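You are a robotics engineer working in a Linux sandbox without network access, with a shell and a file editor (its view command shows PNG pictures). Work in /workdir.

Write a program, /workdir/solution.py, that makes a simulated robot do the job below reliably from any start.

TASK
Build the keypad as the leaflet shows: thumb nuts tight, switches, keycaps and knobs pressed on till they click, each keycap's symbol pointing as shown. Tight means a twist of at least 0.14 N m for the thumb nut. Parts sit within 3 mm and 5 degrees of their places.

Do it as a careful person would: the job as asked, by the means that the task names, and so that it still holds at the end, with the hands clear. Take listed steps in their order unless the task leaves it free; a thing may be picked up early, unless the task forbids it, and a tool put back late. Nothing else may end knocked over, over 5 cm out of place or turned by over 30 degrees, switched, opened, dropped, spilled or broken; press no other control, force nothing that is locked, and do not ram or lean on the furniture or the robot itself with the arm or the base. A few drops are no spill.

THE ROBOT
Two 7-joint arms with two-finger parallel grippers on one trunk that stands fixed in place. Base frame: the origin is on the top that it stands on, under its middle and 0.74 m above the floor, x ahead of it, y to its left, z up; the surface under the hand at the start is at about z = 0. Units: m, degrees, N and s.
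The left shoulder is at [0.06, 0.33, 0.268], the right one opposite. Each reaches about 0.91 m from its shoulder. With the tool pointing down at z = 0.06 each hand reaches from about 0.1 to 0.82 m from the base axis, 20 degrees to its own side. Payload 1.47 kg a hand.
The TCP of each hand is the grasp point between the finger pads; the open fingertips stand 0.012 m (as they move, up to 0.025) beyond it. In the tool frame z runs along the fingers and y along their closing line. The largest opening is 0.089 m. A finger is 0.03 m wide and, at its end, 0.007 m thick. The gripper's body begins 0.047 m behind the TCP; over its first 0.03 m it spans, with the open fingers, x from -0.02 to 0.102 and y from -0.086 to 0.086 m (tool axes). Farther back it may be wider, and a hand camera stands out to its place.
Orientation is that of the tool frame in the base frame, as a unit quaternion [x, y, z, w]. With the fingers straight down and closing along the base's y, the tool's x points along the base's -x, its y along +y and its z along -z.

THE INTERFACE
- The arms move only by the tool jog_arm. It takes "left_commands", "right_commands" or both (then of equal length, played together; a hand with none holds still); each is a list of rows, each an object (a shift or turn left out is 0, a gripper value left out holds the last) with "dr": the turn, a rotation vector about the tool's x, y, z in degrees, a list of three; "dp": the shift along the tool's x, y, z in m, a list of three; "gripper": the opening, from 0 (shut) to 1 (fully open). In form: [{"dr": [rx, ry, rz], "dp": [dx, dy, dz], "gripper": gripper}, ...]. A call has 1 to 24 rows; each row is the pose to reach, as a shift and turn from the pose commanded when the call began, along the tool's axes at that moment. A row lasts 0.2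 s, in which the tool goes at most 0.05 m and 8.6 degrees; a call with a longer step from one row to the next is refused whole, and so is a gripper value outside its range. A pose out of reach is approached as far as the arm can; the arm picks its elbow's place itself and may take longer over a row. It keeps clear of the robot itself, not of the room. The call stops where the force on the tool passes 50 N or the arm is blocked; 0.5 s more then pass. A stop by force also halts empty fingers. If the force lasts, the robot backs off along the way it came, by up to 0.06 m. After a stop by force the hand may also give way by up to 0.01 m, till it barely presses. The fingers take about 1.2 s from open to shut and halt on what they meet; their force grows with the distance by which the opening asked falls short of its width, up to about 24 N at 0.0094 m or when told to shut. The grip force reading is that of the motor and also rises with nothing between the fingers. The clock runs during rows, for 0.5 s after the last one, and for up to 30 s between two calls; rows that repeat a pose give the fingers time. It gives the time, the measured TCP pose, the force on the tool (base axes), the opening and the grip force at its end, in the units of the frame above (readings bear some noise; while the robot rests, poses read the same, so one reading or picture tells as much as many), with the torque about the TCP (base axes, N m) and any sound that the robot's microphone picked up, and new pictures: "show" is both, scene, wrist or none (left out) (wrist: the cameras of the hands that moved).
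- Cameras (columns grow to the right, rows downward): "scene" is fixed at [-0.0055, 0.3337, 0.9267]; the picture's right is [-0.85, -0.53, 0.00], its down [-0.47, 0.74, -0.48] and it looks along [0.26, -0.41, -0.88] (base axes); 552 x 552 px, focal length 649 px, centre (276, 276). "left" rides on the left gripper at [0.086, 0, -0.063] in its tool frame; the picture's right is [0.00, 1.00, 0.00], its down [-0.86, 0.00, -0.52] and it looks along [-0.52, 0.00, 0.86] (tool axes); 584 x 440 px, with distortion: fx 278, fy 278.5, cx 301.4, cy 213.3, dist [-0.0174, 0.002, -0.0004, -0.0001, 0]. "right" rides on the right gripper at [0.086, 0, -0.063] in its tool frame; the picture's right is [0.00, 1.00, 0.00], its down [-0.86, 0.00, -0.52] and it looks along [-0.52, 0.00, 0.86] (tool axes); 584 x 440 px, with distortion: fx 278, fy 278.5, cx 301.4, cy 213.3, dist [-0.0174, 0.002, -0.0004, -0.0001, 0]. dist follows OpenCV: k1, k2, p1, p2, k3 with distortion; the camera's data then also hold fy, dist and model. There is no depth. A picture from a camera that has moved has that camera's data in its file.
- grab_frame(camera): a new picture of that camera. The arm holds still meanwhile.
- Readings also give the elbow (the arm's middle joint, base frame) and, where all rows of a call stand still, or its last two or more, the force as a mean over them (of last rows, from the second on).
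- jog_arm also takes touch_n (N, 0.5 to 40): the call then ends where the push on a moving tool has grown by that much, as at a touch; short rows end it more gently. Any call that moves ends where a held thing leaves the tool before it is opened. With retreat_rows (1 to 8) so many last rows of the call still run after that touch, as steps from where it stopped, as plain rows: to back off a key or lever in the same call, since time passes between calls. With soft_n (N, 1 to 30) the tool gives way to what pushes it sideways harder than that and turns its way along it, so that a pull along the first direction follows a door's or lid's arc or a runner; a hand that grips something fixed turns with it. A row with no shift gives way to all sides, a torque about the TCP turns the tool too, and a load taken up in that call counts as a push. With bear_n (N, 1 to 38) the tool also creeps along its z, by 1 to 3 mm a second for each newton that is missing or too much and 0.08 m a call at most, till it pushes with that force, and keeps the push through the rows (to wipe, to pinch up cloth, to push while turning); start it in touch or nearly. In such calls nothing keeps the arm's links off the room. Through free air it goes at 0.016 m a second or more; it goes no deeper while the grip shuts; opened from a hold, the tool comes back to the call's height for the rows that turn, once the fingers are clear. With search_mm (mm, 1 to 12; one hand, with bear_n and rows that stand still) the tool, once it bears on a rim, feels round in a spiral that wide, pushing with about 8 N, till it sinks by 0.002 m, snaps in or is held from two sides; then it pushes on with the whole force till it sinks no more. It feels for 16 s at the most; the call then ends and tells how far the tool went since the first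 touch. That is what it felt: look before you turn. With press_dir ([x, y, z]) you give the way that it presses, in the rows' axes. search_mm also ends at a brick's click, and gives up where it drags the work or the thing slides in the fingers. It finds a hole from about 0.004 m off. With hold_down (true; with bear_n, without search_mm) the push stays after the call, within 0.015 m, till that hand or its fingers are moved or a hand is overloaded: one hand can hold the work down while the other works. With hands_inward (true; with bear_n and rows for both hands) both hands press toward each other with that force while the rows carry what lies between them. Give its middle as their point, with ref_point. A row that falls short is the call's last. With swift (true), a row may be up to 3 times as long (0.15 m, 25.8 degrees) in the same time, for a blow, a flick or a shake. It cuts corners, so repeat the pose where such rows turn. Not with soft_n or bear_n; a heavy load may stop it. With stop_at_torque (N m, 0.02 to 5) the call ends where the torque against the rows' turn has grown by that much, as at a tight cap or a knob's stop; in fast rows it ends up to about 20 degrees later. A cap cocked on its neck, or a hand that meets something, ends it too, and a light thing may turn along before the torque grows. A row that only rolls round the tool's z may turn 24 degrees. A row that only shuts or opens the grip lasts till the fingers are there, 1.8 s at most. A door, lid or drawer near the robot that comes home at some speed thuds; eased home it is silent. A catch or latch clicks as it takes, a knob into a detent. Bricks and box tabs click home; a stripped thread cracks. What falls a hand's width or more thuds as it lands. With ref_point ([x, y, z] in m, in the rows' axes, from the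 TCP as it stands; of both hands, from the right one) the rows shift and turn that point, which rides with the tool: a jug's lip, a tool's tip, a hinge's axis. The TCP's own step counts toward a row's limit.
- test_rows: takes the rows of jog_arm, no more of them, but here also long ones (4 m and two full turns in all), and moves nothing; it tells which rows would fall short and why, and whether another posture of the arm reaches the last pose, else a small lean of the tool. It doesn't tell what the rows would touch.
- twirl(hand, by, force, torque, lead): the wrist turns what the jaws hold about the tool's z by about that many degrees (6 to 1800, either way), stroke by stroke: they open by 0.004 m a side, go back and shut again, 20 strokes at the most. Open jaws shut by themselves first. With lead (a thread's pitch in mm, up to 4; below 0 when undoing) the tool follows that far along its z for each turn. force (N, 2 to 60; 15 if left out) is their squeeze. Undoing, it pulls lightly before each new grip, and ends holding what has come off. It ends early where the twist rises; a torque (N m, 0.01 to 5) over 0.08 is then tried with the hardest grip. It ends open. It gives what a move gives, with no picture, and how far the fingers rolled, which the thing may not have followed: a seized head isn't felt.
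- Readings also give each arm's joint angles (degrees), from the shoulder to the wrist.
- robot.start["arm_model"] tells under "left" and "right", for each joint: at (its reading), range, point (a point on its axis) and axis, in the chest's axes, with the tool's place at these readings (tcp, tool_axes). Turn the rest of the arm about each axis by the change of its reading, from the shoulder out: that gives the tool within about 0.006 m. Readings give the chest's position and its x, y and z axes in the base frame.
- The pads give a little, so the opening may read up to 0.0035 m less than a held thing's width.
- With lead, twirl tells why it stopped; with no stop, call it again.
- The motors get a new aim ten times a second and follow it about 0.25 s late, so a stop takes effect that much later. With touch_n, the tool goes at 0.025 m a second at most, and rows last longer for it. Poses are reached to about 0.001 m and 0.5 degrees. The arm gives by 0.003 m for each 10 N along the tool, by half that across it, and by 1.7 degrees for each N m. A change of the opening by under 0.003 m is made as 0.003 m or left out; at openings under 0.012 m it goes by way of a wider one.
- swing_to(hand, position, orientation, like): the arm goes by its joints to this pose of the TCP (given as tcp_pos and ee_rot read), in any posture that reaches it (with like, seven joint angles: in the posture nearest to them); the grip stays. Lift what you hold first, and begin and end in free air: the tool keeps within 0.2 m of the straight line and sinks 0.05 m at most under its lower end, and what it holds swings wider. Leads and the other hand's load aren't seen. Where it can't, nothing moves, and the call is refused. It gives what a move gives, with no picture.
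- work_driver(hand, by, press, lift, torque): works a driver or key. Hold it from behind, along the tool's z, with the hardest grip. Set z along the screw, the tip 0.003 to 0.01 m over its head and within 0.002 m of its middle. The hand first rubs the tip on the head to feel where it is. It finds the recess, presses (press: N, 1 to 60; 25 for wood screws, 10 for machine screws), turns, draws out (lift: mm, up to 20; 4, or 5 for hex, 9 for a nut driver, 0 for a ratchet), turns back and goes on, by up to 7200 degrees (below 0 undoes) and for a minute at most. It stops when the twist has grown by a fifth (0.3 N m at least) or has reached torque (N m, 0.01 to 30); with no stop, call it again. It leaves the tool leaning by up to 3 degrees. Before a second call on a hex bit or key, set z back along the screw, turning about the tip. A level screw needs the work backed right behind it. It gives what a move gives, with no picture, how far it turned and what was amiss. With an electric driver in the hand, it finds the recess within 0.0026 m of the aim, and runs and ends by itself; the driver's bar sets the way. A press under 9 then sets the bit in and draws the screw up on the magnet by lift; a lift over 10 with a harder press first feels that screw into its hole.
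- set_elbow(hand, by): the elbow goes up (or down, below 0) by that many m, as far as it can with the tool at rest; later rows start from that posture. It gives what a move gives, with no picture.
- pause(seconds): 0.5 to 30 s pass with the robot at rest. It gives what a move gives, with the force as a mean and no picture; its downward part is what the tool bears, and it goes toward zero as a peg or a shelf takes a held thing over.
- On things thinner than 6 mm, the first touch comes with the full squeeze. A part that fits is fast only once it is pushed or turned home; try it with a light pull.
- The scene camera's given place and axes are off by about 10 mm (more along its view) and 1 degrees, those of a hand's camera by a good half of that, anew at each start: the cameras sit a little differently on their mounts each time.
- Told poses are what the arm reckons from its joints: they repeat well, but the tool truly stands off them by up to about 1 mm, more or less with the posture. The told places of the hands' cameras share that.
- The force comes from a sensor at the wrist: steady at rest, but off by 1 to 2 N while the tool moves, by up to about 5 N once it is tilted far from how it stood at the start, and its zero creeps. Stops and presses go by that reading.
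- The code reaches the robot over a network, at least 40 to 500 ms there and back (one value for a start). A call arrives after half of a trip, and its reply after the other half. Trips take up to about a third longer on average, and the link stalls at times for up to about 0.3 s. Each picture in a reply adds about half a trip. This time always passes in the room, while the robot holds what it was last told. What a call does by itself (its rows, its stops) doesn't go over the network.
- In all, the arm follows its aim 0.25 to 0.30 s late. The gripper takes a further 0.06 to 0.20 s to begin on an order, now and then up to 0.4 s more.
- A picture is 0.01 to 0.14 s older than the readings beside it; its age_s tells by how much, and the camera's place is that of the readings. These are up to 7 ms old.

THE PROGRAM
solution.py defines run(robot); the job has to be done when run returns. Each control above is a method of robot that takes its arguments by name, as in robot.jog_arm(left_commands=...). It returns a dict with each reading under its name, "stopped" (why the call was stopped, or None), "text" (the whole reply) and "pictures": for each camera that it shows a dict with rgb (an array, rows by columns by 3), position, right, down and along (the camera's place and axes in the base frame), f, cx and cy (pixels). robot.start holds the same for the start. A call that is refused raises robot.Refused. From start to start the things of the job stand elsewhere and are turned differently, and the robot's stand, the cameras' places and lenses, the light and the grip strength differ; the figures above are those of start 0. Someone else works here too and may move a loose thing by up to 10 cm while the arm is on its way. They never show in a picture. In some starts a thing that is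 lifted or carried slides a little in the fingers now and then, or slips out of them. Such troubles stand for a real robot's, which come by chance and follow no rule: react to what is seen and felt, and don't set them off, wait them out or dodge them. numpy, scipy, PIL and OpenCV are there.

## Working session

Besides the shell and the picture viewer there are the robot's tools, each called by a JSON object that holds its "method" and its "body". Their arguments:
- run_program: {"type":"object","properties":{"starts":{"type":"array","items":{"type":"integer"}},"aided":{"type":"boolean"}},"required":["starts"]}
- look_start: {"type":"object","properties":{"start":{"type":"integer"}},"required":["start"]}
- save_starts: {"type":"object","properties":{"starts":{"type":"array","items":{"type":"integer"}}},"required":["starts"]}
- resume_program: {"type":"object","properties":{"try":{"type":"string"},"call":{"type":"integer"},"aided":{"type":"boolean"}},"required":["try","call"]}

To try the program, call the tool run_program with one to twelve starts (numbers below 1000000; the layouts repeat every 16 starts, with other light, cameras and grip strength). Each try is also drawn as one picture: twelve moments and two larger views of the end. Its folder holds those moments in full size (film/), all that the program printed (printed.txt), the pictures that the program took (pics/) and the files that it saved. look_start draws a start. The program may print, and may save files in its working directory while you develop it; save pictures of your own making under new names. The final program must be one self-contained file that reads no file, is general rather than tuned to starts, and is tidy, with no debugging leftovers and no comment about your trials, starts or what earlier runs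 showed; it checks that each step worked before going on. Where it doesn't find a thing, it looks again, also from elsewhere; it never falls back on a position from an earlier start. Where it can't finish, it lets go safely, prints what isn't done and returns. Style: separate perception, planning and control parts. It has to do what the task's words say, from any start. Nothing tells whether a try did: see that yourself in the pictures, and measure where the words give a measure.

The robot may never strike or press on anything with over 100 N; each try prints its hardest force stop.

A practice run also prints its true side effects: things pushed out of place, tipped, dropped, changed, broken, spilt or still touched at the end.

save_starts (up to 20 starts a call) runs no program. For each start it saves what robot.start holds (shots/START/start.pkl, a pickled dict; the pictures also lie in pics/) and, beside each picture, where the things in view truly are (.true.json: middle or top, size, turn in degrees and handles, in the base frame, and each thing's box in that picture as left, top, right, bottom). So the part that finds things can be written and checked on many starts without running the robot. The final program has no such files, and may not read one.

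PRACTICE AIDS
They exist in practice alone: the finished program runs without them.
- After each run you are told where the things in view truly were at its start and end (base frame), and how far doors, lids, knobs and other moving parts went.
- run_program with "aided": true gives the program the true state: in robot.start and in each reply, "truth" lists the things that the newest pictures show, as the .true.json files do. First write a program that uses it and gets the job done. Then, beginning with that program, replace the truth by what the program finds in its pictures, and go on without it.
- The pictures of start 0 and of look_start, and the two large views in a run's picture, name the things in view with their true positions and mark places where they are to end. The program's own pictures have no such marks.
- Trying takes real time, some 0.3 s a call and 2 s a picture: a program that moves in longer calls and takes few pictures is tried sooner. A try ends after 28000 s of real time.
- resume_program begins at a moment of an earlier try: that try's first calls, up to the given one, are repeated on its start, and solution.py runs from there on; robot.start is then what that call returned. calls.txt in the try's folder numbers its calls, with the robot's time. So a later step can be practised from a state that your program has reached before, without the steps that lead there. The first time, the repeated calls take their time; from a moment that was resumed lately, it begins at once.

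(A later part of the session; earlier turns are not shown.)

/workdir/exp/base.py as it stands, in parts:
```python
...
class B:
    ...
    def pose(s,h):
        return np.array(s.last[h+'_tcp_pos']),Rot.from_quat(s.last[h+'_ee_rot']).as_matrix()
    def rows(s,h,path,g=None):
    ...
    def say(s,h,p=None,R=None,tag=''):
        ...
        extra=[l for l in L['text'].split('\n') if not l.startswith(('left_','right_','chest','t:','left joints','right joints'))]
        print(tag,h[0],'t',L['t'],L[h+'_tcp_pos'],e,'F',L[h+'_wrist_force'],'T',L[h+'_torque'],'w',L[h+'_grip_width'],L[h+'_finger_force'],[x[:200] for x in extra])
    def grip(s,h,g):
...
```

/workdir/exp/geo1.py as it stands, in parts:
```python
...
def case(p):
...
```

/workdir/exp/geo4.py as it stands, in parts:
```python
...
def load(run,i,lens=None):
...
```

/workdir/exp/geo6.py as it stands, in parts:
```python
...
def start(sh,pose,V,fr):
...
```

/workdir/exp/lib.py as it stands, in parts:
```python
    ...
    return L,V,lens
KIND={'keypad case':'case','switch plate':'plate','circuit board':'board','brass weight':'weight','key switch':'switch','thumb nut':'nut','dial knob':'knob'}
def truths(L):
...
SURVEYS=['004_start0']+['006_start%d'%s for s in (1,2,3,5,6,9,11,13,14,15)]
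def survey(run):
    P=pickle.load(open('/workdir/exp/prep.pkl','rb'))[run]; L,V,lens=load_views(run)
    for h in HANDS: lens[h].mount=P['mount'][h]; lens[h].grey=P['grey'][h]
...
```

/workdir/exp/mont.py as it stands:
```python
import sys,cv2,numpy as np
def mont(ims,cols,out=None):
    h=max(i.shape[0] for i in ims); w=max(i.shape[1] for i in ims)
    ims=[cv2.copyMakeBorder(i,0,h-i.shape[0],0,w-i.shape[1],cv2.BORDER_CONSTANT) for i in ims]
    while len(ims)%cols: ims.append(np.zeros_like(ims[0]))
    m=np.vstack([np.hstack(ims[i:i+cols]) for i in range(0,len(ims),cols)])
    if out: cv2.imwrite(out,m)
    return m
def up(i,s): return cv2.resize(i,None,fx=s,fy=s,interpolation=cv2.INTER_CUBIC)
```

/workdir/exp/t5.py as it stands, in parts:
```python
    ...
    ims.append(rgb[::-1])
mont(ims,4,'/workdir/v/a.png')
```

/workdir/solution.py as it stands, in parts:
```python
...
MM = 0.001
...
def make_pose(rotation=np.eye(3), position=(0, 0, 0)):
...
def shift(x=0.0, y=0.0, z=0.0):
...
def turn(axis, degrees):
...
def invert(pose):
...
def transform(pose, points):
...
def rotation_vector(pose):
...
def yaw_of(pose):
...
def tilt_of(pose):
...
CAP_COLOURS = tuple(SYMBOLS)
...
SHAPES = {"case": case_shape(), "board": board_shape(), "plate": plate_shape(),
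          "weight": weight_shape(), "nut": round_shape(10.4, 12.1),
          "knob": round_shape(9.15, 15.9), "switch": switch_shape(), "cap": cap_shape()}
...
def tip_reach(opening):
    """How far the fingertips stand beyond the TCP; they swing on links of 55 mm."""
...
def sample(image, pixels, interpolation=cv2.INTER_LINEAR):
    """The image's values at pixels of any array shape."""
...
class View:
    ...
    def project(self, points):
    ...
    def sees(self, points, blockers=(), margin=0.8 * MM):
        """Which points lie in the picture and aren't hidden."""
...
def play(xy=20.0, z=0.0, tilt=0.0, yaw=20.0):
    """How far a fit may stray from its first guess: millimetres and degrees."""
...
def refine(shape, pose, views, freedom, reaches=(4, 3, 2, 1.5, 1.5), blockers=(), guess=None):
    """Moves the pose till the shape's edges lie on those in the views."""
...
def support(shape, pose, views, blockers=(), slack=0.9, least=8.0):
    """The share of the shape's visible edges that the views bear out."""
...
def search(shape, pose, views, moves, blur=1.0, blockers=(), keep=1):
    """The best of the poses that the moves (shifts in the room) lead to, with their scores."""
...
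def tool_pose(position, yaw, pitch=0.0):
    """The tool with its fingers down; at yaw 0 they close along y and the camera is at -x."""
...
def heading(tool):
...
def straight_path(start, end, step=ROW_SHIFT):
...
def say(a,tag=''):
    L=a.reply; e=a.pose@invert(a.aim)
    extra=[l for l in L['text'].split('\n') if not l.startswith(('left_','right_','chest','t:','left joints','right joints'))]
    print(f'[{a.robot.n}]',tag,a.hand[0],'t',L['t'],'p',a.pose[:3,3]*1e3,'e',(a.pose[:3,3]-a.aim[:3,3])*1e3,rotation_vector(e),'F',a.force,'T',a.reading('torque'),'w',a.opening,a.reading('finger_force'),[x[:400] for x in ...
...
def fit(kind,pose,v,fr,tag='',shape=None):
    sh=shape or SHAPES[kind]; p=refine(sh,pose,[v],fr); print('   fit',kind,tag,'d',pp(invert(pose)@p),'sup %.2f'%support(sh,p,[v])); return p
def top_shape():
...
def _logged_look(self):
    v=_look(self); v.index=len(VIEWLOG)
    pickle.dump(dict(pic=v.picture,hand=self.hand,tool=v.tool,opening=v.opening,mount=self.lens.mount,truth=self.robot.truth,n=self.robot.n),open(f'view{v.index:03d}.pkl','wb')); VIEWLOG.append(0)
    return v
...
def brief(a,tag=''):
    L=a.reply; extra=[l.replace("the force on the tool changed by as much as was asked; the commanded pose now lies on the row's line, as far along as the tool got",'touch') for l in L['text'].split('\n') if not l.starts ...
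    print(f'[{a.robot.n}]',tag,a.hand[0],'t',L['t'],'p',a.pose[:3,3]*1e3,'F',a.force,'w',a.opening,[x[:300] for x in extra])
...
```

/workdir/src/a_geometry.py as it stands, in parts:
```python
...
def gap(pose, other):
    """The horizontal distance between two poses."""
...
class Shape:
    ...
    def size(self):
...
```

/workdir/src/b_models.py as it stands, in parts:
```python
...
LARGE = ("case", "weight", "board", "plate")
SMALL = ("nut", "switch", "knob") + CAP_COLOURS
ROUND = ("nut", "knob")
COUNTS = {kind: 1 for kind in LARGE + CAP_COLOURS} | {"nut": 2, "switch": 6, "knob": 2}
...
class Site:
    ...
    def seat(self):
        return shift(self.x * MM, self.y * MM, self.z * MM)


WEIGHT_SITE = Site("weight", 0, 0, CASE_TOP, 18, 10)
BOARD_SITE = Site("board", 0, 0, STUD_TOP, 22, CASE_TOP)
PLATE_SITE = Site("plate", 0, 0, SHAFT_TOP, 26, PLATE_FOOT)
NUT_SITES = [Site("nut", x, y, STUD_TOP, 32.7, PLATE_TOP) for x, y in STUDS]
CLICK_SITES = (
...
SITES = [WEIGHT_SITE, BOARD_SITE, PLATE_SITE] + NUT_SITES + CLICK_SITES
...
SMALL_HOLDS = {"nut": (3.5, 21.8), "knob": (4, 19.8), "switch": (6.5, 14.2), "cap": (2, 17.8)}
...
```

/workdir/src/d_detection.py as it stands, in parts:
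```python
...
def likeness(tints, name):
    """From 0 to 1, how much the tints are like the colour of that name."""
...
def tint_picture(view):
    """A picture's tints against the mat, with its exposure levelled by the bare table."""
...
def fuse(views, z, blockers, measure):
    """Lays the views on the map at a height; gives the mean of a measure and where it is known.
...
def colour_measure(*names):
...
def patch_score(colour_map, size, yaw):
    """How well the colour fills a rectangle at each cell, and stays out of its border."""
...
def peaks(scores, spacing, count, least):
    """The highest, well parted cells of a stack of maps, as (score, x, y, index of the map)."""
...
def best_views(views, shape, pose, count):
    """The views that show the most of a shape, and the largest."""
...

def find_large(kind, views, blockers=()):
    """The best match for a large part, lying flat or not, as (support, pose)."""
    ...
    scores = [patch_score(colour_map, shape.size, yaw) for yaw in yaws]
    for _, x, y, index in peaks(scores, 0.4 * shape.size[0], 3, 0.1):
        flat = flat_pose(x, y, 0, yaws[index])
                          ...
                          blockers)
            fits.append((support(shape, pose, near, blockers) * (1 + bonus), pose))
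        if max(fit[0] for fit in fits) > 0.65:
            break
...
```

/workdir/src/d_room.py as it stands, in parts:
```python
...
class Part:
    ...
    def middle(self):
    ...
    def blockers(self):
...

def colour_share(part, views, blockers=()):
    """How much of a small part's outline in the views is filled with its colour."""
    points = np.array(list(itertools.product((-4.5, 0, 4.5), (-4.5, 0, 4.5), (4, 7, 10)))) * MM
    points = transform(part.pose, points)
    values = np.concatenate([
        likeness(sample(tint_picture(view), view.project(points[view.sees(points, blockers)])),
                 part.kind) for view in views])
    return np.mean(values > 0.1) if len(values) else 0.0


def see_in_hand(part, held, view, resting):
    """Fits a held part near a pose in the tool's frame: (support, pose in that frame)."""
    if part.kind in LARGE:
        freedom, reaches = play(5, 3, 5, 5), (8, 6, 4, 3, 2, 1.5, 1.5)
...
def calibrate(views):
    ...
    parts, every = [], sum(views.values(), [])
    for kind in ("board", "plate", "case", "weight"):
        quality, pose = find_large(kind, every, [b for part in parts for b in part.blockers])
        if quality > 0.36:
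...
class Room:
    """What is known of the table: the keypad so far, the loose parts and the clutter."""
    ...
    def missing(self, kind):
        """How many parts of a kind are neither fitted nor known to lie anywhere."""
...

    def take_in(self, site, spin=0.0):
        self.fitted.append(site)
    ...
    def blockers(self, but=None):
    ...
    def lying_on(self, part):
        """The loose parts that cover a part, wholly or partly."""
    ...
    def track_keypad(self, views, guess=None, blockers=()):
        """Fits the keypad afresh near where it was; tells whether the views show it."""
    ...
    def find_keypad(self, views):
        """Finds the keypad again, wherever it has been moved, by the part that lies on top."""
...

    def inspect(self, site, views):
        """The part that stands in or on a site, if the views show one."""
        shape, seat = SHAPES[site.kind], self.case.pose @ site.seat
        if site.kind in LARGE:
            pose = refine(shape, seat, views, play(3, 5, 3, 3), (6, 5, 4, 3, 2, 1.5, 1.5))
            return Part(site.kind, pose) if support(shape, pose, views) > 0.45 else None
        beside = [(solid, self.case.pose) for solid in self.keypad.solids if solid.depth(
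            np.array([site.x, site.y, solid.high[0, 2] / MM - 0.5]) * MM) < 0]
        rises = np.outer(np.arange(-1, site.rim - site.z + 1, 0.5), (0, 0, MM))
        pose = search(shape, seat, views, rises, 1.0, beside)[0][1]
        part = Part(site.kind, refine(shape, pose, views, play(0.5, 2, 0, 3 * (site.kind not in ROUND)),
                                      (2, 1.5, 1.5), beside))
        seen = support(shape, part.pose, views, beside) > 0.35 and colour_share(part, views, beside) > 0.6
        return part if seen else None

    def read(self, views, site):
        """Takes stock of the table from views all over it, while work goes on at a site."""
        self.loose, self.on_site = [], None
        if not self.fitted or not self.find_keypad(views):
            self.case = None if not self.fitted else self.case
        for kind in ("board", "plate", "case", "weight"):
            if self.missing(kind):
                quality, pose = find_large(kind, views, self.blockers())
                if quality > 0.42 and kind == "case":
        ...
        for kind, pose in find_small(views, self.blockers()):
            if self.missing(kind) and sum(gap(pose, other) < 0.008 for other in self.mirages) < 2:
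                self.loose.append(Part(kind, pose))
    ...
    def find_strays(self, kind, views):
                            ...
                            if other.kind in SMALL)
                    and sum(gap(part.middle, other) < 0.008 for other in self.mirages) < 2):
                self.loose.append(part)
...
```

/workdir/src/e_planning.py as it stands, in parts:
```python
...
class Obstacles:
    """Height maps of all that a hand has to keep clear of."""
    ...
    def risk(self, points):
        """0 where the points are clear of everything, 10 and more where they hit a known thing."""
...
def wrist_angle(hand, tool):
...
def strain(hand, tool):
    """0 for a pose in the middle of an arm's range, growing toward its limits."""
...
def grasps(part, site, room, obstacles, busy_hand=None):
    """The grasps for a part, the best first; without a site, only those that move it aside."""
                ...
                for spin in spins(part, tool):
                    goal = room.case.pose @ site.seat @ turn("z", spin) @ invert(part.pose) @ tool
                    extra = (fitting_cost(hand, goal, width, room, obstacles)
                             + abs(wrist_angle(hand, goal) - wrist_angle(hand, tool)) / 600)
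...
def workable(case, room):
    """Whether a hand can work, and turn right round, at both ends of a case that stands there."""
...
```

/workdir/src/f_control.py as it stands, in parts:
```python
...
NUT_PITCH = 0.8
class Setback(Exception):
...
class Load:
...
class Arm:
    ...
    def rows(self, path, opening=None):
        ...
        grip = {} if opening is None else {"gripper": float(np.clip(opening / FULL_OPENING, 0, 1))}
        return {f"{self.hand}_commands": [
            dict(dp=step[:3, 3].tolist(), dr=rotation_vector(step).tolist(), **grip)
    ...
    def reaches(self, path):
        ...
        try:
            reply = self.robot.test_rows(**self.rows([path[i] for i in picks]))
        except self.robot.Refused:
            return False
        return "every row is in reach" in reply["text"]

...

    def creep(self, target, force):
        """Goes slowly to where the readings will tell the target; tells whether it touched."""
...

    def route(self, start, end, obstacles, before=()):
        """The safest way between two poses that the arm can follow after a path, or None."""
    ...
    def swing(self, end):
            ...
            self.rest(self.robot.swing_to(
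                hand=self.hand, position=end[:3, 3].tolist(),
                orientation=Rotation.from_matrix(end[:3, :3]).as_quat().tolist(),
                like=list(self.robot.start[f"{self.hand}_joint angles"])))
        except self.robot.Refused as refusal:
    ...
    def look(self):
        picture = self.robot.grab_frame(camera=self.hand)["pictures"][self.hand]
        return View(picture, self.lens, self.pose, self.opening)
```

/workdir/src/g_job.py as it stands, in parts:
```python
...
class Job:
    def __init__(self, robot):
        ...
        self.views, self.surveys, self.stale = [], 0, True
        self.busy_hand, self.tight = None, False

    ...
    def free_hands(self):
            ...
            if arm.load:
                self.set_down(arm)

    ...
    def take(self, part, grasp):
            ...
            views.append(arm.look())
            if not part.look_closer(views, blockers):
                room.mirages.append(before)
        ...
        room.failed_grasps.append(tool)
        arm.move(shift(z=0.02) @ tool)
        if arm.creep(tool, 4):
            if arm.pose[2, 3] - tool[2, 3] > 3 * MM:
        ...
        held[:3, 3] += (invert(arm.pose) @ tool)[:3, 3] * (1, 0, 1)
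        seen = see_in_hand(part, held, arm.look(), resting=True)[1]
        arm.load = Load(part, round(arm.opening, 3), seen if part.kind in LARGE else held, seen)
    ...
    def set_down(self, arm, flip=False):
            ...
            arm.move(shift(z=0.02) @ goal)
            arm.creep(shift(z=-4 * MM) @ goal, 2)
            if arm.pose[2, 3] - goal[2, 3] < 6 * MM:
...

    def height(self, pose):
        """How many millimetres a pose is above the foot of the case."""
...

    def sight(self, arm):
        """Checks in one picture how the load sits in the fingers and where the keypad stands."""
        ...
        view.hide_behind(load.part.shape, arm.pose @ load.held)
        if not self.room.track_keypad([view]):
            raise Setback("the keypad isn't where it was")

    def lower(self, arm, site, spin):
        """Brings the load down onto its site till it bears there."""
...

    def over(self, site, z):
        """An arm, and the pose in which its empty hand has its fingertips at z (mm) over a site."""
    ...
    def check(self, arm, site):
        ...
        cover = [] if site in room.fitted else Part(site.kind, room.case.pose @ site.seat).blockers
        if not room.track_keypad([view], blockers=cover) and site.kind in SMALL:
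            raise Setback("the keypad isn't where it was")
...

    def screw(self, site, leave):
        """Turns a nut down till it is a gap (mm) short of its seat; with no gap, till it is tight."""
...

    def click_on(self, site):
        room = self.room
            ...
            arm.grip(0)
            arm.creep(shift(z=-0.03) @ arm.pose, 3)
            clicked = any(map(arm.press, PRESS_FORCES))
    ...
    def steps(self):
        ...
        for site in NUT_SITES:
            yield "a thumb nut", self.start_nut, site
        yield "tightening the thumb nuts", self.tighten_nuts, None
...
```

```bash
cd /workdir && cat > exp/ed.py <<'EOF'
def sub(path, old, new, count=1):
    p='/workdir/src/'+path if '/' not in path else '/workdir/'+path
    s=open(p).read()
    assert s.count(old)>=1, ('missing', path, old[:70])
    assert count==0 or s.count(old)==count, ('count', s.count(old), old[:70])
    open(p,'w').write(s.replace(old,new))
def block(path, start, end, new):
    p='/workdir/src/'+path if '/' not in path else '/workdir/'+path
    s=open(p).read(); assert s.count(start)==1,('start',s.count(start),start); i=s.index(start); j=s.index(end,i+len(start)) if end else len(s)
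    open(p,'w').write(s[:i]+new+s[j:])
EOF
python3 - <<'EOF'
import sys; sys.path.insert(0,'exp')
from ed import *
block('d_room.py','def colour_share','def see_in_hand','''def colour_share(part, views, blockers=()):
    """How much of a part's outline in the views is filled with its colour."""
    top = part.shape.solids[0].high[0, 2] if part.kind in LARGE else part.shape.size[2]
    spread = np.linspace(-0.25, 0.25, 5)
    points = transform(part.pose, np.array(list(itertools.product(spread, spread, (0.5, 0.75))))
                       * (*part.shape.size[:2], top))
    values = np.concatenate([
        likeness(sample(tint_picture(view), view.project(points[view.sees(points, blockers)])),
                 part.kind) for view in views])
    return np.mean(values > 0.1) if len(values) else 0.0


''')
block('d_room.py','    def inspect(','        for kind in ("board", "plate", "case", "weight"):\n            if self.missing','''    def inspect(self, site, views):
        """The part that stands in or on a site, if the views show one."""
        shape, seat, others = SHAPES[site.kind], self.case.pose @ site.seat, []
        if site.kind in LARGE:
            pose = refine(shape, seat, views, play(3, 5, 3, 3), (6, 5, 4, 3, 2, 1.5, 1.5))
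        else:
            others = [blocker for other in self.fitted if other != site
                      for blocker in Part(other.kind, self.case.pose @ other.seat).blockers]
            rises = np.outer(np.arange(-1, site.rim - site.z + 1, 0.5), (0, 0, MM))
            pose = refine(shape, search(shape, seat, views, rises, 1.0, others)[0][1], views,
                          play(0.5, 2, 0, 3 * (site.kind not in ROUND)), (2, 1.5, 1.5), others)
        part = Part(site.kind, pose)
        seen = support(shape, pose, views, others) > 0.35 and colour_share(part, views, others) > 0.5
        return part if seen else None

    def read(self, views, site):
        """Takes stock of the table from views all over it, while work goes on at a site."""
        self.loose, self.on_site = [], None
        if self.fitted:
            self.find_keypad(views)
        else:
            self.case = None
''')
block('f_control.py','    def creep(','    def route(','''    def creep(self, targets, force):
        """Goes slowly through poses, as the readings will tell them; tells whether it touched."""
        stops = [self.aim] + [self.aim @ invert(self.pose) @ target for target in targets]
        return not self.follow([pose for start, end in zip(stops, stops[1:])
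                                for pose in straight_path(start, end, 0.003)], touch_n=force)

''')
sub('g_job.py','''        arm.move(shift(z=0.02) @ tool)
        if arm.creep(tool, 4):''','''        if arm.creep([shift(z=0.017) @ tool, tool], 4):''')
sub('g_job.py','arm.creep(shift(z=-4 * MM) @ goal, 2)','arm.creep([shift(z=-4 * MM) @ goal], 2)')
sub('g_job.py','if arm.creep(tool, 4):','if arm.creep([shift(z=0.013) @ tool, tool], 4):')
sub('g_job.py','arm.creep(shift(z=-0.03) @ arm.pose, 3)','arm.creep([shift(z=-0.03) @ arm.pose], 3)')
block('g_job.py','    def lower(','    def over(','''    def hover(self, arm, site, spin):
        """Brings the load over its site, with a fresh look at both on the way."""
        def goal(z):
            return self.goal(site, spin, arm.load.held, z)

        obstacles = Obstacles(self.room)
        if site in (BOARD_SITE, PLATE_SITE):
            sides = [shift(*self.room.case.pose[:3, 1] * side) @ goal(site.rim + 15)
                     for side in (0.045, -0.045)]
            arm.fly(sorted(sides, key=lambda side: obstacles.risk(transform(side, arm.outline))
                           + strain(arm.hand, side)), obstacles)
            self.sight(arm)
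            arm.move(goal(site.rim + 15))
            arm.move(goal(site.rim + 8))
        else:
            arm.fly([goal(52)], obstacles)
            arm.move(goal(site.rim + 8))
            self.sight(arm)

    def lower(self, arm, site, spin):
        """Lets the load down till it bears in its site; tells whether it has clicked already."""
        for _ in range(3):
            self.hover(arm, site, spin)
            arm.creep([self.goal(site, spin, arm.load.held, z) for z in (site.rim + 4, site.z - 2)], 3)
            if self.height(arm) > site.rim + 2.5:
                raise Setback(f"something lies in the way of the {site.kind}")
            clicked = self.height(arm) > site.entered and arm.press(9, search_mm=3)
            if clicked or self.height(arm) <= site.entered:
                return clicked
            arm.rise(0.015)
        raise Setback(f"the {site.kind} doesn't find its way in")

''')
block('g_job.py','    def height(','    def sight(','''    def height(self, arm):
        """How many millimetres the foot of an arm's load is above that of the case."""
        return ((arm.pose @ arm.load.held)[2, 3] - self.room.case.pose[2, 3]) / MM

''')
sub('g_job.py','''        if not room.track_keypad([view], blockers=cover) and site.kind in SMALL:''','''        if site.kind in SMALL and not room.track_keypad([view], blockers=cover):''')
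block('g_job.py','    def screw(','    def click_on(','''    def screw(self, site, tighten):
        """Turns a nut down till it is just short of its seat, or till it is tight."""
        tight = False
        for _ in range(8):
            arm = self.over(site, 55)
            arm.grip(0.032)
            rest = self.check(arm, site)[2, 3] / MM
            if tight and rest < 1.5 or not tighten and rest < 1:
                return
            tips = (site.z + rest + SMALL_HOLDS["nut"][0]) * MM + tip_reach(0.022)
            tool = self.room.case.pose @ tool_pose(
                (site.x * MM, site.y * MM, tips), heading(invert(self.room.case.pose) @ arm.pose))
            arm.move(shift(z=0.016) @ tool)
            if arm.creep([shift(z=0.013) @ tool, tool], 4):
                raise Setback("something is in the way of the fingers at the nut")
            turns = (rest + (1.5 if tighten else -0.5)) / NUT_PITCH
            tight = arm.twirl(min(360 * turns, 1000), NUT_TORQUE)
            arm.rise(0.025)
        raise Setback("a nut doesn't run down")

    def start_nut(self, site):
        if self.room.on_site is None:
            self.clear_keypad()
            arm, spin = self.fetch(site)
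            self.lower(arm, site, spin)
            arm.twirl(900, NUT_TORQUE)
            arm.rise(0.025)
        self.screw(site, tighten=False)
        self.room.take_in(site)

    def tighten_nuts(self, _):
        for site in (NUT_SITES[1], NUT_SITES[0], NUT_SITES[1]):
            self.screw(site, tighten=True)

''')
sub('g_job.py','self.busy_hand, self.tight = None, False','self.busy_hand = None')
EOF
cat > exp/dev.py <<'EOF'

# ---------------------------------------------------------------- development only
import pickle, os, time, traceback
np.set_printoptions(suppress=True, linewidth=220, precision=2)
KIND={'keypad case':'case','switch plate':'plate','circuit board':'board','brass weight':'weight','key switch':'switch','thumb nut':'nut','dial knob':'knob'}
def kind_of(t): return KIND.get(t['name'],t['name'].split()[0])
class Spy:
    def __init__(s, robot):
        s.r=robot; s.start=robot.start; s.Refused=robot.Refused; s.n=0; s.truth=robot.start.get('truth'); s.t=0
    def __getattr__(s, name):
        f=getattr(s.r,name)
        def call(**kw):
            s.n+=1
            try: r=f(**kw)
            except s.Refused as e: log('REFUSED',name,str(e)[:200]); raise
            if r.get('truth'): s.truth=r['truth']
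            s.t=r.get('t',s.t)
            if name=='test_rows':
                if 'every row is in reach' not in r['text']: log('  short',re.sub(r'\s+',' ',r['text'])[:170])
            elif name!='grab_frame':
                ex=[l.replace("the force on the tool changed by as much as was asked; the commanded pose now lies on the row's line, as far along as the tool got",'touch').replace('; the commanded pose is now the measured one','') for l in r['text'].split('\n') if not l.startswith(('left_','right_','chest','t:','left joints','right joints'))]
                h=kw.get('hand') or ('left' if 'left_commands' in kw else 'right')
                if ex or 'bear_n' in kw or 'touch_n' in kw or name!='jog_arm':
                    a=JOB.arms[h]; s_=''
                    if a.load and JOB.room.case is not None:
                        P=make_pose(Rotation.from_quat(r[h+'_ee_rot']).as_matrix(),r[h+'_tcp_pos']); s_='part %s'%pp(invert(JOB.room.case.pose)@P@a.load.held)
                    log('  ',name[:5],h[0],{k:v for k,v in kw.items() if 'commands' not in k and k not in('hand','lead','like','position','orientation')},'z %.1f'%(r[h+'_tcp_pos'][2]*1e3),'F',r[h+'_wrist_force'],'w %.1f'%(1e3*r[h+'_grip_width']),s_,[x[:200] for x in ex])
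            return r
        return call
SPY=JOB=None; LOG=open('log.txt','w'); NV=[0]
def log(*a): print(f'[{SPY.n} {SPY.t:.0f}s v{NV[0]-1}]',*a,file=LOG,flush=True)
def pp(p): return np.r_[p[:3,3]*1e3,rotation_vector(p@turn('z',-yaw_of(p)))[:2],yaw_of(p)]
def near_truth(part):
    T=[t for t in SPY.truth or [] if kind_of(t)==part.kind]
    if not T: return ''
    t=min(T,key=lambda t:np.linalg.norm(t['centre']-part.middle[:3,3])); return 'true d%s yaw %s tilt %s'%((t['centre']-part.middle[:3,3])*1e3,t['yaw'],t['tilt'])
def room_state(r):
    P=lambda p: None if p is None else (p.kind,p.pose)
    return dict(case=P(r.case),fitted=[SITES.index(s) for s in r.fitted],loose=[P(p) for p in r.loose],on_site=P(r.on_site),failed=list(r.failed_grasps),mirages=list(r.mirages))
def hook(cls,name,after=None,before=None):
    f=getattr(cls,name) if not isinstance(cls,dict) else cls[name]
    def g(*a,**k):
        c=before(*a,**k) if before else None
        r=f(*a,**k)
        if after: after(r,c,*a,**k)
        return r
    if isinstance(cls,dict): cls[name]=g
    else: setattr(cls,name,g)
def _look(v,c,a):
    v.index=NV[0]; NV[0]+=1; L=a.load
    pickle.dump(dict(pic=v.picture,hand=a.hand,tool=v.tool,opening=v.opening,mount=a.lens.mount,grey=a.lens.grey,truth=SPY.truth,n=SPY.n,room=room_state(JOB.room),load=L and (L.part.kind,L.held,L.seen),joints=a.reading('joint angles')),open(f'view{v.index:03d}.pkl','wb'))
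hook(Arm,'look',_look)
def _closer(r,c,p,views,bl): log('  closer',p.kind,r,'sup %.2f'%support(p.shape,p.pose,views,bl),'d',pp(invert(c)@p.pose),'z %.1f'%(p.pose[2,3]*1e3),'col %.2f'%colour_share(p,views,bl),near_truth(p),
    *(['turns',np.array([support(p.shape,p.pose@turn('z',y),views,bl) for y in (0,90,180,270)])] if p.kind in CAP_COLOURS else []))
hook(Part,'look_closer',_closer,lambda p,*a:p.pose)
def _track(r,c,room,views,guess=None,blockers=()): log('  track',r,'sup %.2f'%support(room.keypad,room.case.pose,views,blockers),'d',pp(invert(c)@room.case.pose)[[0,1,2,5]],'z %.1f'%(room.case.pose[2,3]*1e3))
hook(Room,'track_keypad',_track,lambda r,*a,**k:r.case.pose)
def _inspect(r,c,room,site,views): log('  inspect',site.kind,*(['none'] if r is None else [pp(invert(room.case.pose@site.seat)@r.pose),'sup %.2f'%support(r.shape,r.pose,views),'col %.2f'%colour_share(r,views),near_truth(r)]))
hook(Room,'inspect',_inspect)
def _inhand(r,c,part,held,view,resting): log('  inhand',part.kind,'rest' if resting else 'air','sup %.2f'%r[0],'d(tool)',(r[1][:3,3]-held[:3,3])*1e3,rotation_vector(r[1]@invert(held)),near_truth(Part(part.kind,view.tool@r[1])))
hook(globals(),'see_in_hand',_inhand)
def _survey(r,c,job,site=None):
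    room=job.room; log('SURVEY',job.surveys,'cpu %.0f'%(time.process_time()-c),'views',len(job.views),'case',room.case and pp(room.case.pose)[[0,1,2,5]],'missing',{k:room.missing(k) for k in COUNTS if room.missing(k)},'odd',[(p.kind,pp(p.pose)) for p in room.loose if tilt_of(p.pose)>3 or p.toppled or p.pose[2,3]>0.004])
    pickle.dump(dict(room=room_state(room),clutter=room.clutter,views=[v.index for v in job.views],lens={h:(a.lens.mount,a.lens.grey) for h,a in job.arms.items()}),open(f'survey{job.surveys}.pkl','wb'))
hook(Job,'survey',_survey,lambda *a:time.process_time())
def _choose(r,c,job,parts,site): p,g=r; log('CHOOSE',p.kind,pp(p.pose)[[0,1,2,5]],g.hand,g.purpose,'cost %.1f'%g.cost,'head %.0f wrist %.0f tilt %.0f'%(heading(g.tool),wrist_angle(g.hand,g.tool),tilt_of(g.tool)),'open %.0f'%(g.opening*1e3),'spin %.0f'%g.spin,'J',job.arms[g.hand].reading('joint angles'))
hook(Job,'choose',_choose)
hook(Job,'set_down',lambda r,c,job,arm,flip=False: log('SET DOWN',c.kind,pp(c.pose),'flip' if flip else ''),lambda job,arm,flip=False: arm.load.part)
def _step(job,step,site=None):
    k=len(STEPS); STEPS.append(0); log('STEP',k,step.__name__,site and (site.kind,site.x,site.y),'call',SPY.n)
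    pickle.dump(dict(n=SPY.n,room=room_state(job.room),clutter=job.room.clutter,surveys=job.surveys,stale=job.stale,busy=job.busy_hand,arms={h:(a.aim,a.aim_samples,a.lens.mount,a.lens.grey) for h,a in job.arms.items()}),open(f'step{k:02d}.pkl','wb'))
STEPS=[]; hook(Job,'persist',None,_step)
_si=Setback.__init__
def _sinit(s,*a): _si(s,*a); log('SETBACK',*a)
Setback.__init__=_sinit
def load_room(room,d):
    P=lambda p: None if p is None else Part(*p)
    room.case,room.loose=P(d['case']),[P(p) for p in d['loose']]; room.failed_grasps,room.mirages=d['failed'],d['mirages']
    for i in d['fitted']: room.take_in(SITES[i])
    room.on_site=P(d['on_site'])
RESUME=None; LAST=99; EXPERIMENT=None
_ji=Job.__init__
def _jinit(job,robot):
    global JOB; _ji(job,robot); JOB=job
    first=0
    if RESUME:
        first=RESUME[1]; d=pickle.load(open(f'/workdir/runs/{RESUME[0]}/step{first:02d}.pkl','rb')); SPY.n=d['n']; STEPS.extend([0]*first)
        load_room(job.room,d['room']); job.room.clutter=d['clutter']; job.surveys,job.stale,job.busy_hand=d['surveys'],d['stale'],d['busy']
        for h,a in job.arms.items(): a.aim,a.aim_samples,a.lens.mount,a.lens.grey=d['arms'][h]
    steps=list(job.steps())[first:LAST+1]; job.steps=lambda: steps
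    if EXPERIMENT: EXPERIMENT(job)
Job.__init__=_jinit
_run=run
def run(robot):
    global SPY; SPY=Spy(robot); t0=time.time()
    try: _run(SPY)
    except Exception: log(traceback.format_exc()); print(traceback.format_exc()[-900:])
    log('END real %.0f cpu %.0f'%(time.time()-t0,time.process_time()))
EOF
cat > exp/mk.sh <<'EOF'
#!/bin/bash
# mk.sh ["python lines"]: development build; mk.sh final: the plain program
cd /workdir
if [ "$1" = final ]; then cat src/[a-g]_*.py > solution.py; else cat src/[a-g]_*.py exp/dev.py > solution.py; for l in "$@"; do if [ -f "$l" ]; then cat "$l"; else echo "$l"; fi >> solution.py; done; fi
python3 -m py_compile solution.py && python3 -m pyflakes solution.py 2>/dev/null | head
EOF
cat > exp/t6.py <<'EOF'
from lib import *
for run in [r for r in SURVEYS if not sys.argv[1:] or r.split('start')[1] in sys.argv[1:]]:
    V,T,P=survey(run); t0=time.process_time(); room=Room(); room.read(V,None)
    print(run,'%.0f'%(time.process_time()-t0),'missing',{k:room.missing(k) for k in COUNTS if room.missing(k)},'workable',workable(room.case.pose,room),'on case',[p.kind for p in room.lying_on(room.case)])
    pickle.dump(dict(case=room.case.pose,loose=[(p.kind,p.pose) for p in room.loose],clutter=room.clutter),open(f'/workdir/exp/room_{run}.pkl','wb'))
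EOF
cd exp && time python3 t6.py
```

```text
004_start0 15 missing {'plate': 1} workable True on case []
006_start1 13 missing {} workable True on case []
006_start2 14 missing {} workable True on case []
006_start3 15 missing {'blue': 1} workable True on case []
006_start5 15 missing {} workable False on case []
006_start6 17 missing {} workable True on case []
006_start9 14 missing {} workable True on case []
006_start11 15 missing {} workable True on case []
006_start13 16 missing {'yellow': 1} workable True on case []
006_start14 15 missing {} workable True on case []
006_start15 15 missing {} workable True on case []
real	2m37.601s
user	2m42.025s
sys	0m2.340s
```

```bash
cd /workdir/exp && cat > t7.py <<'EOF'
from lib import *
for run in [r for r in SURVEYS if not sys.argv[1:] or r.split('start')[1] in sys.argv[1:]]:
    d=pickle.load(open(f'/workdir/exp/room_{run}.pkl','rb')); room=Room(); room.case=Part('case',d['case']); room.loose=[Part(*p) for p in d['loose']]; room.clutter=d['clutter']
    o=run+' '; t0=time.process_time()
    def place(p,g):
        load=Load(p,round(g.width,3),invert(g.tool)@p.pose,None); pl=resting_places(load,g.hand,g.tool,room); p.pose=pl[0]@load.held
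        return f'->({p.pose[0,3]:.2f},{p.pose[1,3]:.2f},{yaw_of(p.pose):.0f})'
    if not workable(room.case.pose,room):
        g=grasps(room.case,None,room,Obstacles(room,room.case))[0]; o+=f'case {g.hand} {g.cost:.1f}'+place(room.case,g)
    busy=None
    for site in SITES:
        parts=[p for p in room.loose if p.kind==site.kind]
        if not parts: o+=f' | no {site.kind}'; room.take_in(site); continue
        for k in range(3):
            g,p=min(((grasps(p,site,room,Obstacles(room,p),busy)[0],p) for p in parts),key=lambda x:x[0].cost); busy=g.hand
            c=[q.kind for q in room.lying_on(p)]
            o+=f' | {p.kind[:4]} {g.hand[0]} {g.cost:.1f}'+(f' under {c}' if c else '')
            if g.purpose=='fit': break
            o+=f' {g.purpose}({p.pose[0,3]:.2f},{p.pose[1,3]:.2f}) t{tilt_of(g.tool):.0f}'+place(p,g)
        room.loose.remove(p); room.take_in(site)
    print(o,'%.0fs'%(time.process_time()-t0))
EOF
time python3 t7.py
```

```text
004_start0  | weig l 13.8 move(0.17,0.52) t48->(0.31,0.18,-135) | weig l 4.5 move(0.31,0.18) t0->(0.31,0.18,-135) | weig l 4.5 move(0.31,0.18) t0->(0.31,0.18,-135) | boar r 0.7 | no plate | nut r 0.0 | nut r 2.3 | swit r 0.1 | swit r 0.1 | swit r 0.1 | swit r 0.2 | swit l 0.4 | swit l 2.3 | red l 0.6 | gree r 6.2 move(0.10,-0.26) t34->(0.18,-0.12,-180) | gree r 0.3 | yell r 0.3 | whit r 0.9 | blue r 0.2 | purp r 0.0 | knob r 0.0 | knob l 3.1 9s
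006_start1  | weig l 4.9 move(0.14,0.13) t0->(0.49,0.29,15) | weig l 4.5 move(0.49,0.29) t0->(0.49,0.29,15) | weig l 4.5 move(0.49,0.29) t0->(0.49,0.29,15) | boar l 0.9 | plat r 0.5 | nut r 1.6 | nut r 3.2 | swit r 0.1 | swit r 0.1 | swit r 0.1 | swit r 0.1 | swit r 0.5 | swit l 5.6 | red r 4.6 | gree r 0.2 | yell r 0.8 | whit r 0.4 | blue r 0.5 | purp r 0.3 | knob r 0.0 | knob r 2.5 8s
006_start2  | weig l 4.9 move(0.39,0.22) t0->(0.40,0.22,-150) | weig l 4.5 move(0.40,0.22) t0->(0.40,0.22,-150) | weig l 4.5 move(0.40,0.22) t0->(0.40,0.22,-150) | boar r 1.0 | plat r 0.1 | nut r 0.6 | nut r 4.9 | swit r 0.1 | swit r 0.1 | swit r 0.2 | swit l 0.7 | swit l 2.8 | swit l 4.6 | red l 0.2 | gree r 2.7 | yell r 0.2 | whit r 0.4 | blue l 0.4 | purp r 0.5 | knob r 0.0 | knob r 2.5 8s
006_start3  | weig l 4.9 move(0.36,0.13) t0->(0.35,0.12,105) | weig l 4.5 move(0.35,0.12) t0->(0.35,0.12,105) | weig l 4.5 move(0.35,0.12) t0->(0.35,0.12,105) | boar r 0.7 | plat r 0.0 | nut r 0.0 | nut r 0.0 | swit r 0.0 | swit r 0.2 | swit r 0.4 | swit l 0.4 | swit l 0.1 | swit l 0.4 | red r 0.7 | gree r 0.2 | yell r 0.6 | whit r 0.3 | no blue | purp r 0.0 | knob l 3.3 | knob r 5.9 move(0.21,-0.30) t24->(0.30,-0.27,-0) | knob r 2.5 13s
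006_start5 case left 4.9->(0.22,0.11,-0) | weig l 4.9 move(0.27,0.21) t0->(0.28,0.22,60) | weig l 4.5 move(0.28,0.22) t0->(0.28,0.22,60) | weig l 4.5 move(0.28,0.22) t0->(0.28,0.22,60) | boar l 0.1 | plat r 0.6 | nut l 0.4 | nut l 0.4 | swit l 0.0 | swit l 0.0 | swit l 0.1 | swit l 0.1 | swit r 0.4 | swit l 6.1 move(0.15,0.33) t24->(0.30,0.28,-15) | swit l 0.1 | red r 2.2 | gree r 0.9 | yell r 0.4 | whit r 0.2 | blue r 0.1 | purp r 0.2 | knob r 0.3 | knob r 5.0 14s
006_start6  | weig l 5.7 move(0.15,0.23) t24->(0.30,0.28,135) | weig l 4.5 move(0.30,0.28) t0->(0.30,0.28,135) | weig l 4.5 move(0.30,0.28) t0->(0.30,0.28,135) | boar l 5.4 | plat l 0.4 | nut l 0.4 | nut r 0.4 | swit l 0.4 | swit l 0.0 | swit l 0.1 | swit l 0.6 | swit l 2.5 | swit l 5.7 move(0.16,0.31) t24->(0.29,0.25,30) | swit l 0.0 | red r 0.9 | gree r 0.4 | yell r 0.0 | whit r 0.4 | blue r 0.2 | purp r 1.0 | knob r 0.0 | knob r 5.5 move(0.15,-0.22) t24->(0.22,-0.14,-0) | knob r 2.5 12s
006_start9  | weig l 4.9 move(0.31,0.38) t0->(0.22,-0.06,-0) | weig l 4.5 move(0.22,-0.06) t0->(0.22,-0.06,-0) | weig l 4.5 move(0.22,-0.06) t0->(0.22,-0.06,-0) | boar l 0.4 | plat l 0.2 | nut l 0.0 | nut l 0.0 | swit l 0.0 | swit l 0.0 | swit l 2.6 | swit l 3.2 | swit l 3.4 | swit l 5.5 move(0.13,0.24) t24->(0.18,0.06,30) | swit l 0.1 | red l 0.4 | gree l 0.1 | yell l 0.1 | whit r 1.8 | blue l 1.1 | purp l 0.3 | knob l 0.0 | knob l 3.0 11s
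006_start11  | weig l 6.6 under ['board'] move(0.38,0.18) t0->(0.23,0.09,-120) | weig l 4.5 move(0.23,0.09) t0->(0.23,0.09,-120) | weig l 4.5 move(0.23,0.09) t0->(0.23,0.09,-120) | boar r 1.5 | plat r 0.1 | nut r 0.0 | nut r 0.2 | swit r 0.0 | swit r 0.1 | swit r 0.3 | swit l 0.5 | swit l 0.3 | swit l 1.8 | red r 0.7 | gree r 5.7 move(0.16,-0.31) t24->(0.29,-0.25,-135) | gree r 0.0 | yell r 0.7 | whit r 5.5 move(0.09,-0.23) t24->(0.18,-0.06,150) | whit r 0.4 | blue r 1.9 | purp r 0.3 | knob r 0.0 | knob r 4.9 11s
006_start13  | weig l 4.9 move(0.10,0.11) t0->(0.32,0.27,15) | weig l 4.5 move(0.32,0.27) t0->(0.32,0.27,15) | weig l 4.5 move(0.32,0.27) t0->(0.32,0.27,15) | boar l 1.3 | plat r 0.5 | nut r 0.3 | nut r 0.0 | swit r 0.1 | swit r 0.3 | swit l 0.5 | swit l 0.1 | swit l 2.2 | swit l 4.7 move(0.07,0.02) t0->(0.18,-0.12,30) | swit r 0.5 | red r 0.4 | gree r 5.8 move(0.12,-0.26) t34->(0.22,-0.14,30) | gree r 0.2 | no yellow | whit r 1.7 | blue l 1.4 | purp r 0.7 | knob r 0.0 | knob l 4.4 11s
006_start14  | weig l 4.9 move(0.00,0.09) t0->(0.29,0.25,120) | weig l 4.5 move(0.29,0.25) t0->(0.29,0.25,120) | weig l 4.5 move(0.29,0.25) t0->(0.29,0.25,120) | boar r 0.9 | plat r 0.0 | nut r 0.1 | nut r 0.5 | swit r 0.0 | swit r 0.0 | swit r 0.0 | swit r 0.4 | swit l 0.4 | swit l 1.6 | red r 2.1 | gree r 5.5 move(0.16,-0.29) t24->(0.26,-0.19,-120) | gree r 0.0 | yell r 0.6 | whit r 0.3 | blue r 0.3 | purp r 1.7 | knob r 0.0 | knob l 5.9 move(0.09,0.18) t12->(0.18,0.12,15) | knob l 2.5 12s
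006_start15  | weig l 4.9 move(0.30,0.21) t0->(0.29,0.24,-90) | weig l 4.5 move(0.29,0.24) t0->(0.29,0.24,-90) | weig l 4.5 move(0.29,0.24) t0->(0.29,0.24,-90) | boar r 0.5 | plat r 0.3 | nut l 0.4 | nut l 0.4 | swit l 0.0 | swit l 0.0 | swit l 0.1 | swit l 0.3 | swit l 4.2 | swit l 5.7 move(0.15,0.26) t24->(0.18,0.12,-15) | swit l 0.0 | red l 0.2 | gree r 0.9 | yell r 0.4 | whit r 0.9 | blue r 0.3 | purp r 0.0 | knob r 0.0 | knob r 2.5 9s
real	1m57.526s
user	1m55.873s
sys	0m1.852s
```

```bash
cd /workdir/exp && cat > t8.py <<'EOF'
from lib import *
for run in SURVEYS:
    d=pickle.load(open(f'/workdir/exp/room_{run}.pkl','rb')); T=pickle.load(open('/workdir/exp/prep.pkl','rb'))[run]['T']; o=run
    for k,p in [('case',d['case'])]+d['loose']:
        ts=[t for t in T if t['kind']==k]
        if not ts: o+=f' ?{k}({p[0,3]:.2f},{p[1,3]:.2f})'; continue
        c=(p@SHAPES[k].middle)[:3,3]; e=min(np.linalg.norm(c-t['centre']) for t in ts)
        if e>0.003: o+=f' {k} {e*1e3:.0f}mm'
    print(o)
V,T,P=survey('004_start0'); B=[(so,p) for k,p in P.items() if k!='weight' for so in SHAPES[k].solids]
print([t['centre'] for t in T if t['kind']=='weight'],P['weight'][:3,3])
kind='weight'; shape=SHAPES[kind]; yaws=np.arange(0,180,5)
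cm=fuse(V,0.014,B,colour_measure(kind))[0][...,0]; sc=[patch_score(cm,shape.size,y) for y in yaws]; print(peaks(sc,0.032,5,0.05))
print(find_large('weight',V,B), support(shape,P['weight'],best_views(V,shape,P['weight'],6),B))
cv2.imwrite('/workdir/v/a.png',np.uint8(255*cm)[::-1])
EOF
python3 t8.py
```

```text
004_start0 weight 307mm ?knob(0.26,0.21) ?knob(0.28,-0.26) ?purple(0.35,-0.16)
006_start1 ?knob(0.25,-0.03) ?purple(0.25,-0.13) ?knob(0.31,-0.19) ?blue(0.24,-0.23)
006_start2 ?knob(0.35,-0.17) ?knob(0.21,-0.08) ?purple(0.31,-0.25) ?blue(0.20,0.15)
006_start3 knob 493mm
006_start5 yellow 4mm ?purple(0.30,-0.06) red 3mm ?knob(0.26,-0.02) ?knob(0.21,-0.25) ?blue(0.32,-0.26)
006_start6 ?knob(0.36,-0.02) ?knob(0.15,-0.22) ?purple(0.24,-0.25)
006_start9 ?knob(0.26,0.30) ?knob(0.09,0.04) ?blue(0.49,0.17) ?purple(0.33,-0.05)
006_start11 ?knob(0.02,-0.16) ?knob(0.19,-0.13) ?purple(0.09,-0.12) ?blue(0.18,-0.19)
006_start13 ?knob(0.22,0.22) ?knob(0.34,-0.26)
006_start14 ?knob(0.09,0.18) ?knob(0.30,-0.23) ?purple(0.23,-0.27) ?blue(0.10,-0.11)
006_start15
[[0.102, 0.217, 0.005]] [ 0.1   0.22 -0.  ]
[(np.float32(0.32482493), np.float64(0.2025000000000003), np.float64(0.5344999999999607), np.int64(0)), (np.float32(0.28989944), np.float64(0.18000000000000027), np.float64(0.5104999999999615), np.int64(18)), (np.float32(0.26415944), np.float64(0.2250000000000003), np.float64(0.5119999999999616), np.int64(18)), (np.float32(0.21293613), np.float64(0.2010000000000003), np.float64(0.48499999999996257), np.int64(1)), (np.float32(0.2122458), np.float64(0.1065000000000002), np.float64(0.21499999999997232), np.int64(30))]
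(np.float64(0.4490639512390375), array([[ 0.03,  1.  , -0.  ,  0.17],
       [-1.  ,  0.03,  0.  ,  0.52],
       [ 0.  ,  0.  ,  1.  , -0.  ],
       [ 0.  ,  0.  ,  0.  ,  1.  ]])) 0.5971239418597426
```

```bash
cd /workdir && python3 - <<'EOF'
import sys; sys.path.insert(0,'exp')
from ed import *
sub('d_detection.py','def find_large(kind, views, blockers=()):','def find_large(kind, views, blockers=(), believable=lambda pose: True):')
sub('d_detection.py','peaks(scores, 0.4 * shape.size[0], 3, 0.1)','peaks(scores, max(0.4 * shape.size[0], 0.05), 7, 0.1)')
sub('d_detection.py','''            fits.append((support(shape, pose, near, blockers) * (1 + bonus), pose))
''','''            if believable(pose @ shape.middle):
                fits.append((support(shape, pose, near, blockers) * (1 + bonus), pose))
''')
sub('d_room.py','find_large(kind, views, self.blockers())','find_large(kind, views, self.blockers(), self.believable)')
sub('d_room.py','if self.missing(kind) and sum(gap(pose, other) < 0.008 for other in self.mirages) < 2:','if self.missing(kind) and self.believable(pose):')
sub('d_room.py','''                    and sum(gap(part.middle, other) < 0.008 for other in self.mirages) < 2):''','''                    and self.believable(part.middle)):''')
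sub('d_room.py','''    def take_in(''','''    def believable(self, pose):
        """False for a place where close looks have twice found nothing."""
        return sum(gap(pose, other) < 0.008 for other in self.mirages) < 2

    def take_in(''')
sub('e_planning.py','''                    goal = room.case.pose @ site.seat @ turn("z", spin) @ invert(part.pose) @ tool
''','''                    goal = room.case.pose @ site.release @ turn("z", spin) @ invert(part.pose) @ tool
''')
sub('b_models.py','''        return shift(self.x * MM, self.y * MM, self.z * MM)
''','''        return shift(self.x * MM, self.y * MM, self.z * MM)

    @property
    def release(self):
        """Where the fingers let go; they can't follow the weight to the floor of its pocket."""
        return shift(z=(self.entered - self.z) * MM * (self.kind == "weight")) @ self.seat
''')
EOF
cd exp; python3 t6.py 0; python3 t7.py 0 1 6 14 | cut -c1-200; cd ..; exp/mk.sh
```

```text
004_start0 22 missing {'plate': 1} workable True on case []
004_start0  | weig l 5.7 move(0.10,0.22) t24->(0.18,0.06,105) | weig l 0.1 | boar r 0.7 | no plate | nut r 0.0 | nut r 2.3 | swit r 0.1 | swit r 0.1 | swit r 0.1 | swit r 0.2 | swit l 0.4 | swit l 2.3
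006_start1  | weig l 0.7 | boar l 0.9 | plat r 0.5 | nut r 1.6 | nut r 3.2 | swit r 0.1 | swit r 0.1 | swit r 0.1 | swit r 0.1 | swit r 0.5 | swit l 5.6 | red r 4.6 | gree r 0.2 | yell r 0.8 | whit r 
006_start6  | weig l 4.8 | boar l 5.4 | plat l 0.4 | nut l 0.4 | nut r 0.4 | swit l 0.4 | swit l 0.0 | swit l 0.1 | swit l 0.6 | swit l 2.5 | swit l 5.7 move(0.16,0.31) t24->(0.29,0.25,30) | swit l 0.
006_start14  | weig l 0.7 | boar r 0.9 | plat r 0.0 | nut r 0.1 | nut r 0.5 | swit r 0.0 | swit r 0.0 | swit r 0.0 | swit r 0.4 | swit l 0.4 | swit l 1.6 | red r 2.1 | gree r 5.5 move(0.16,-0.29) t24-
```

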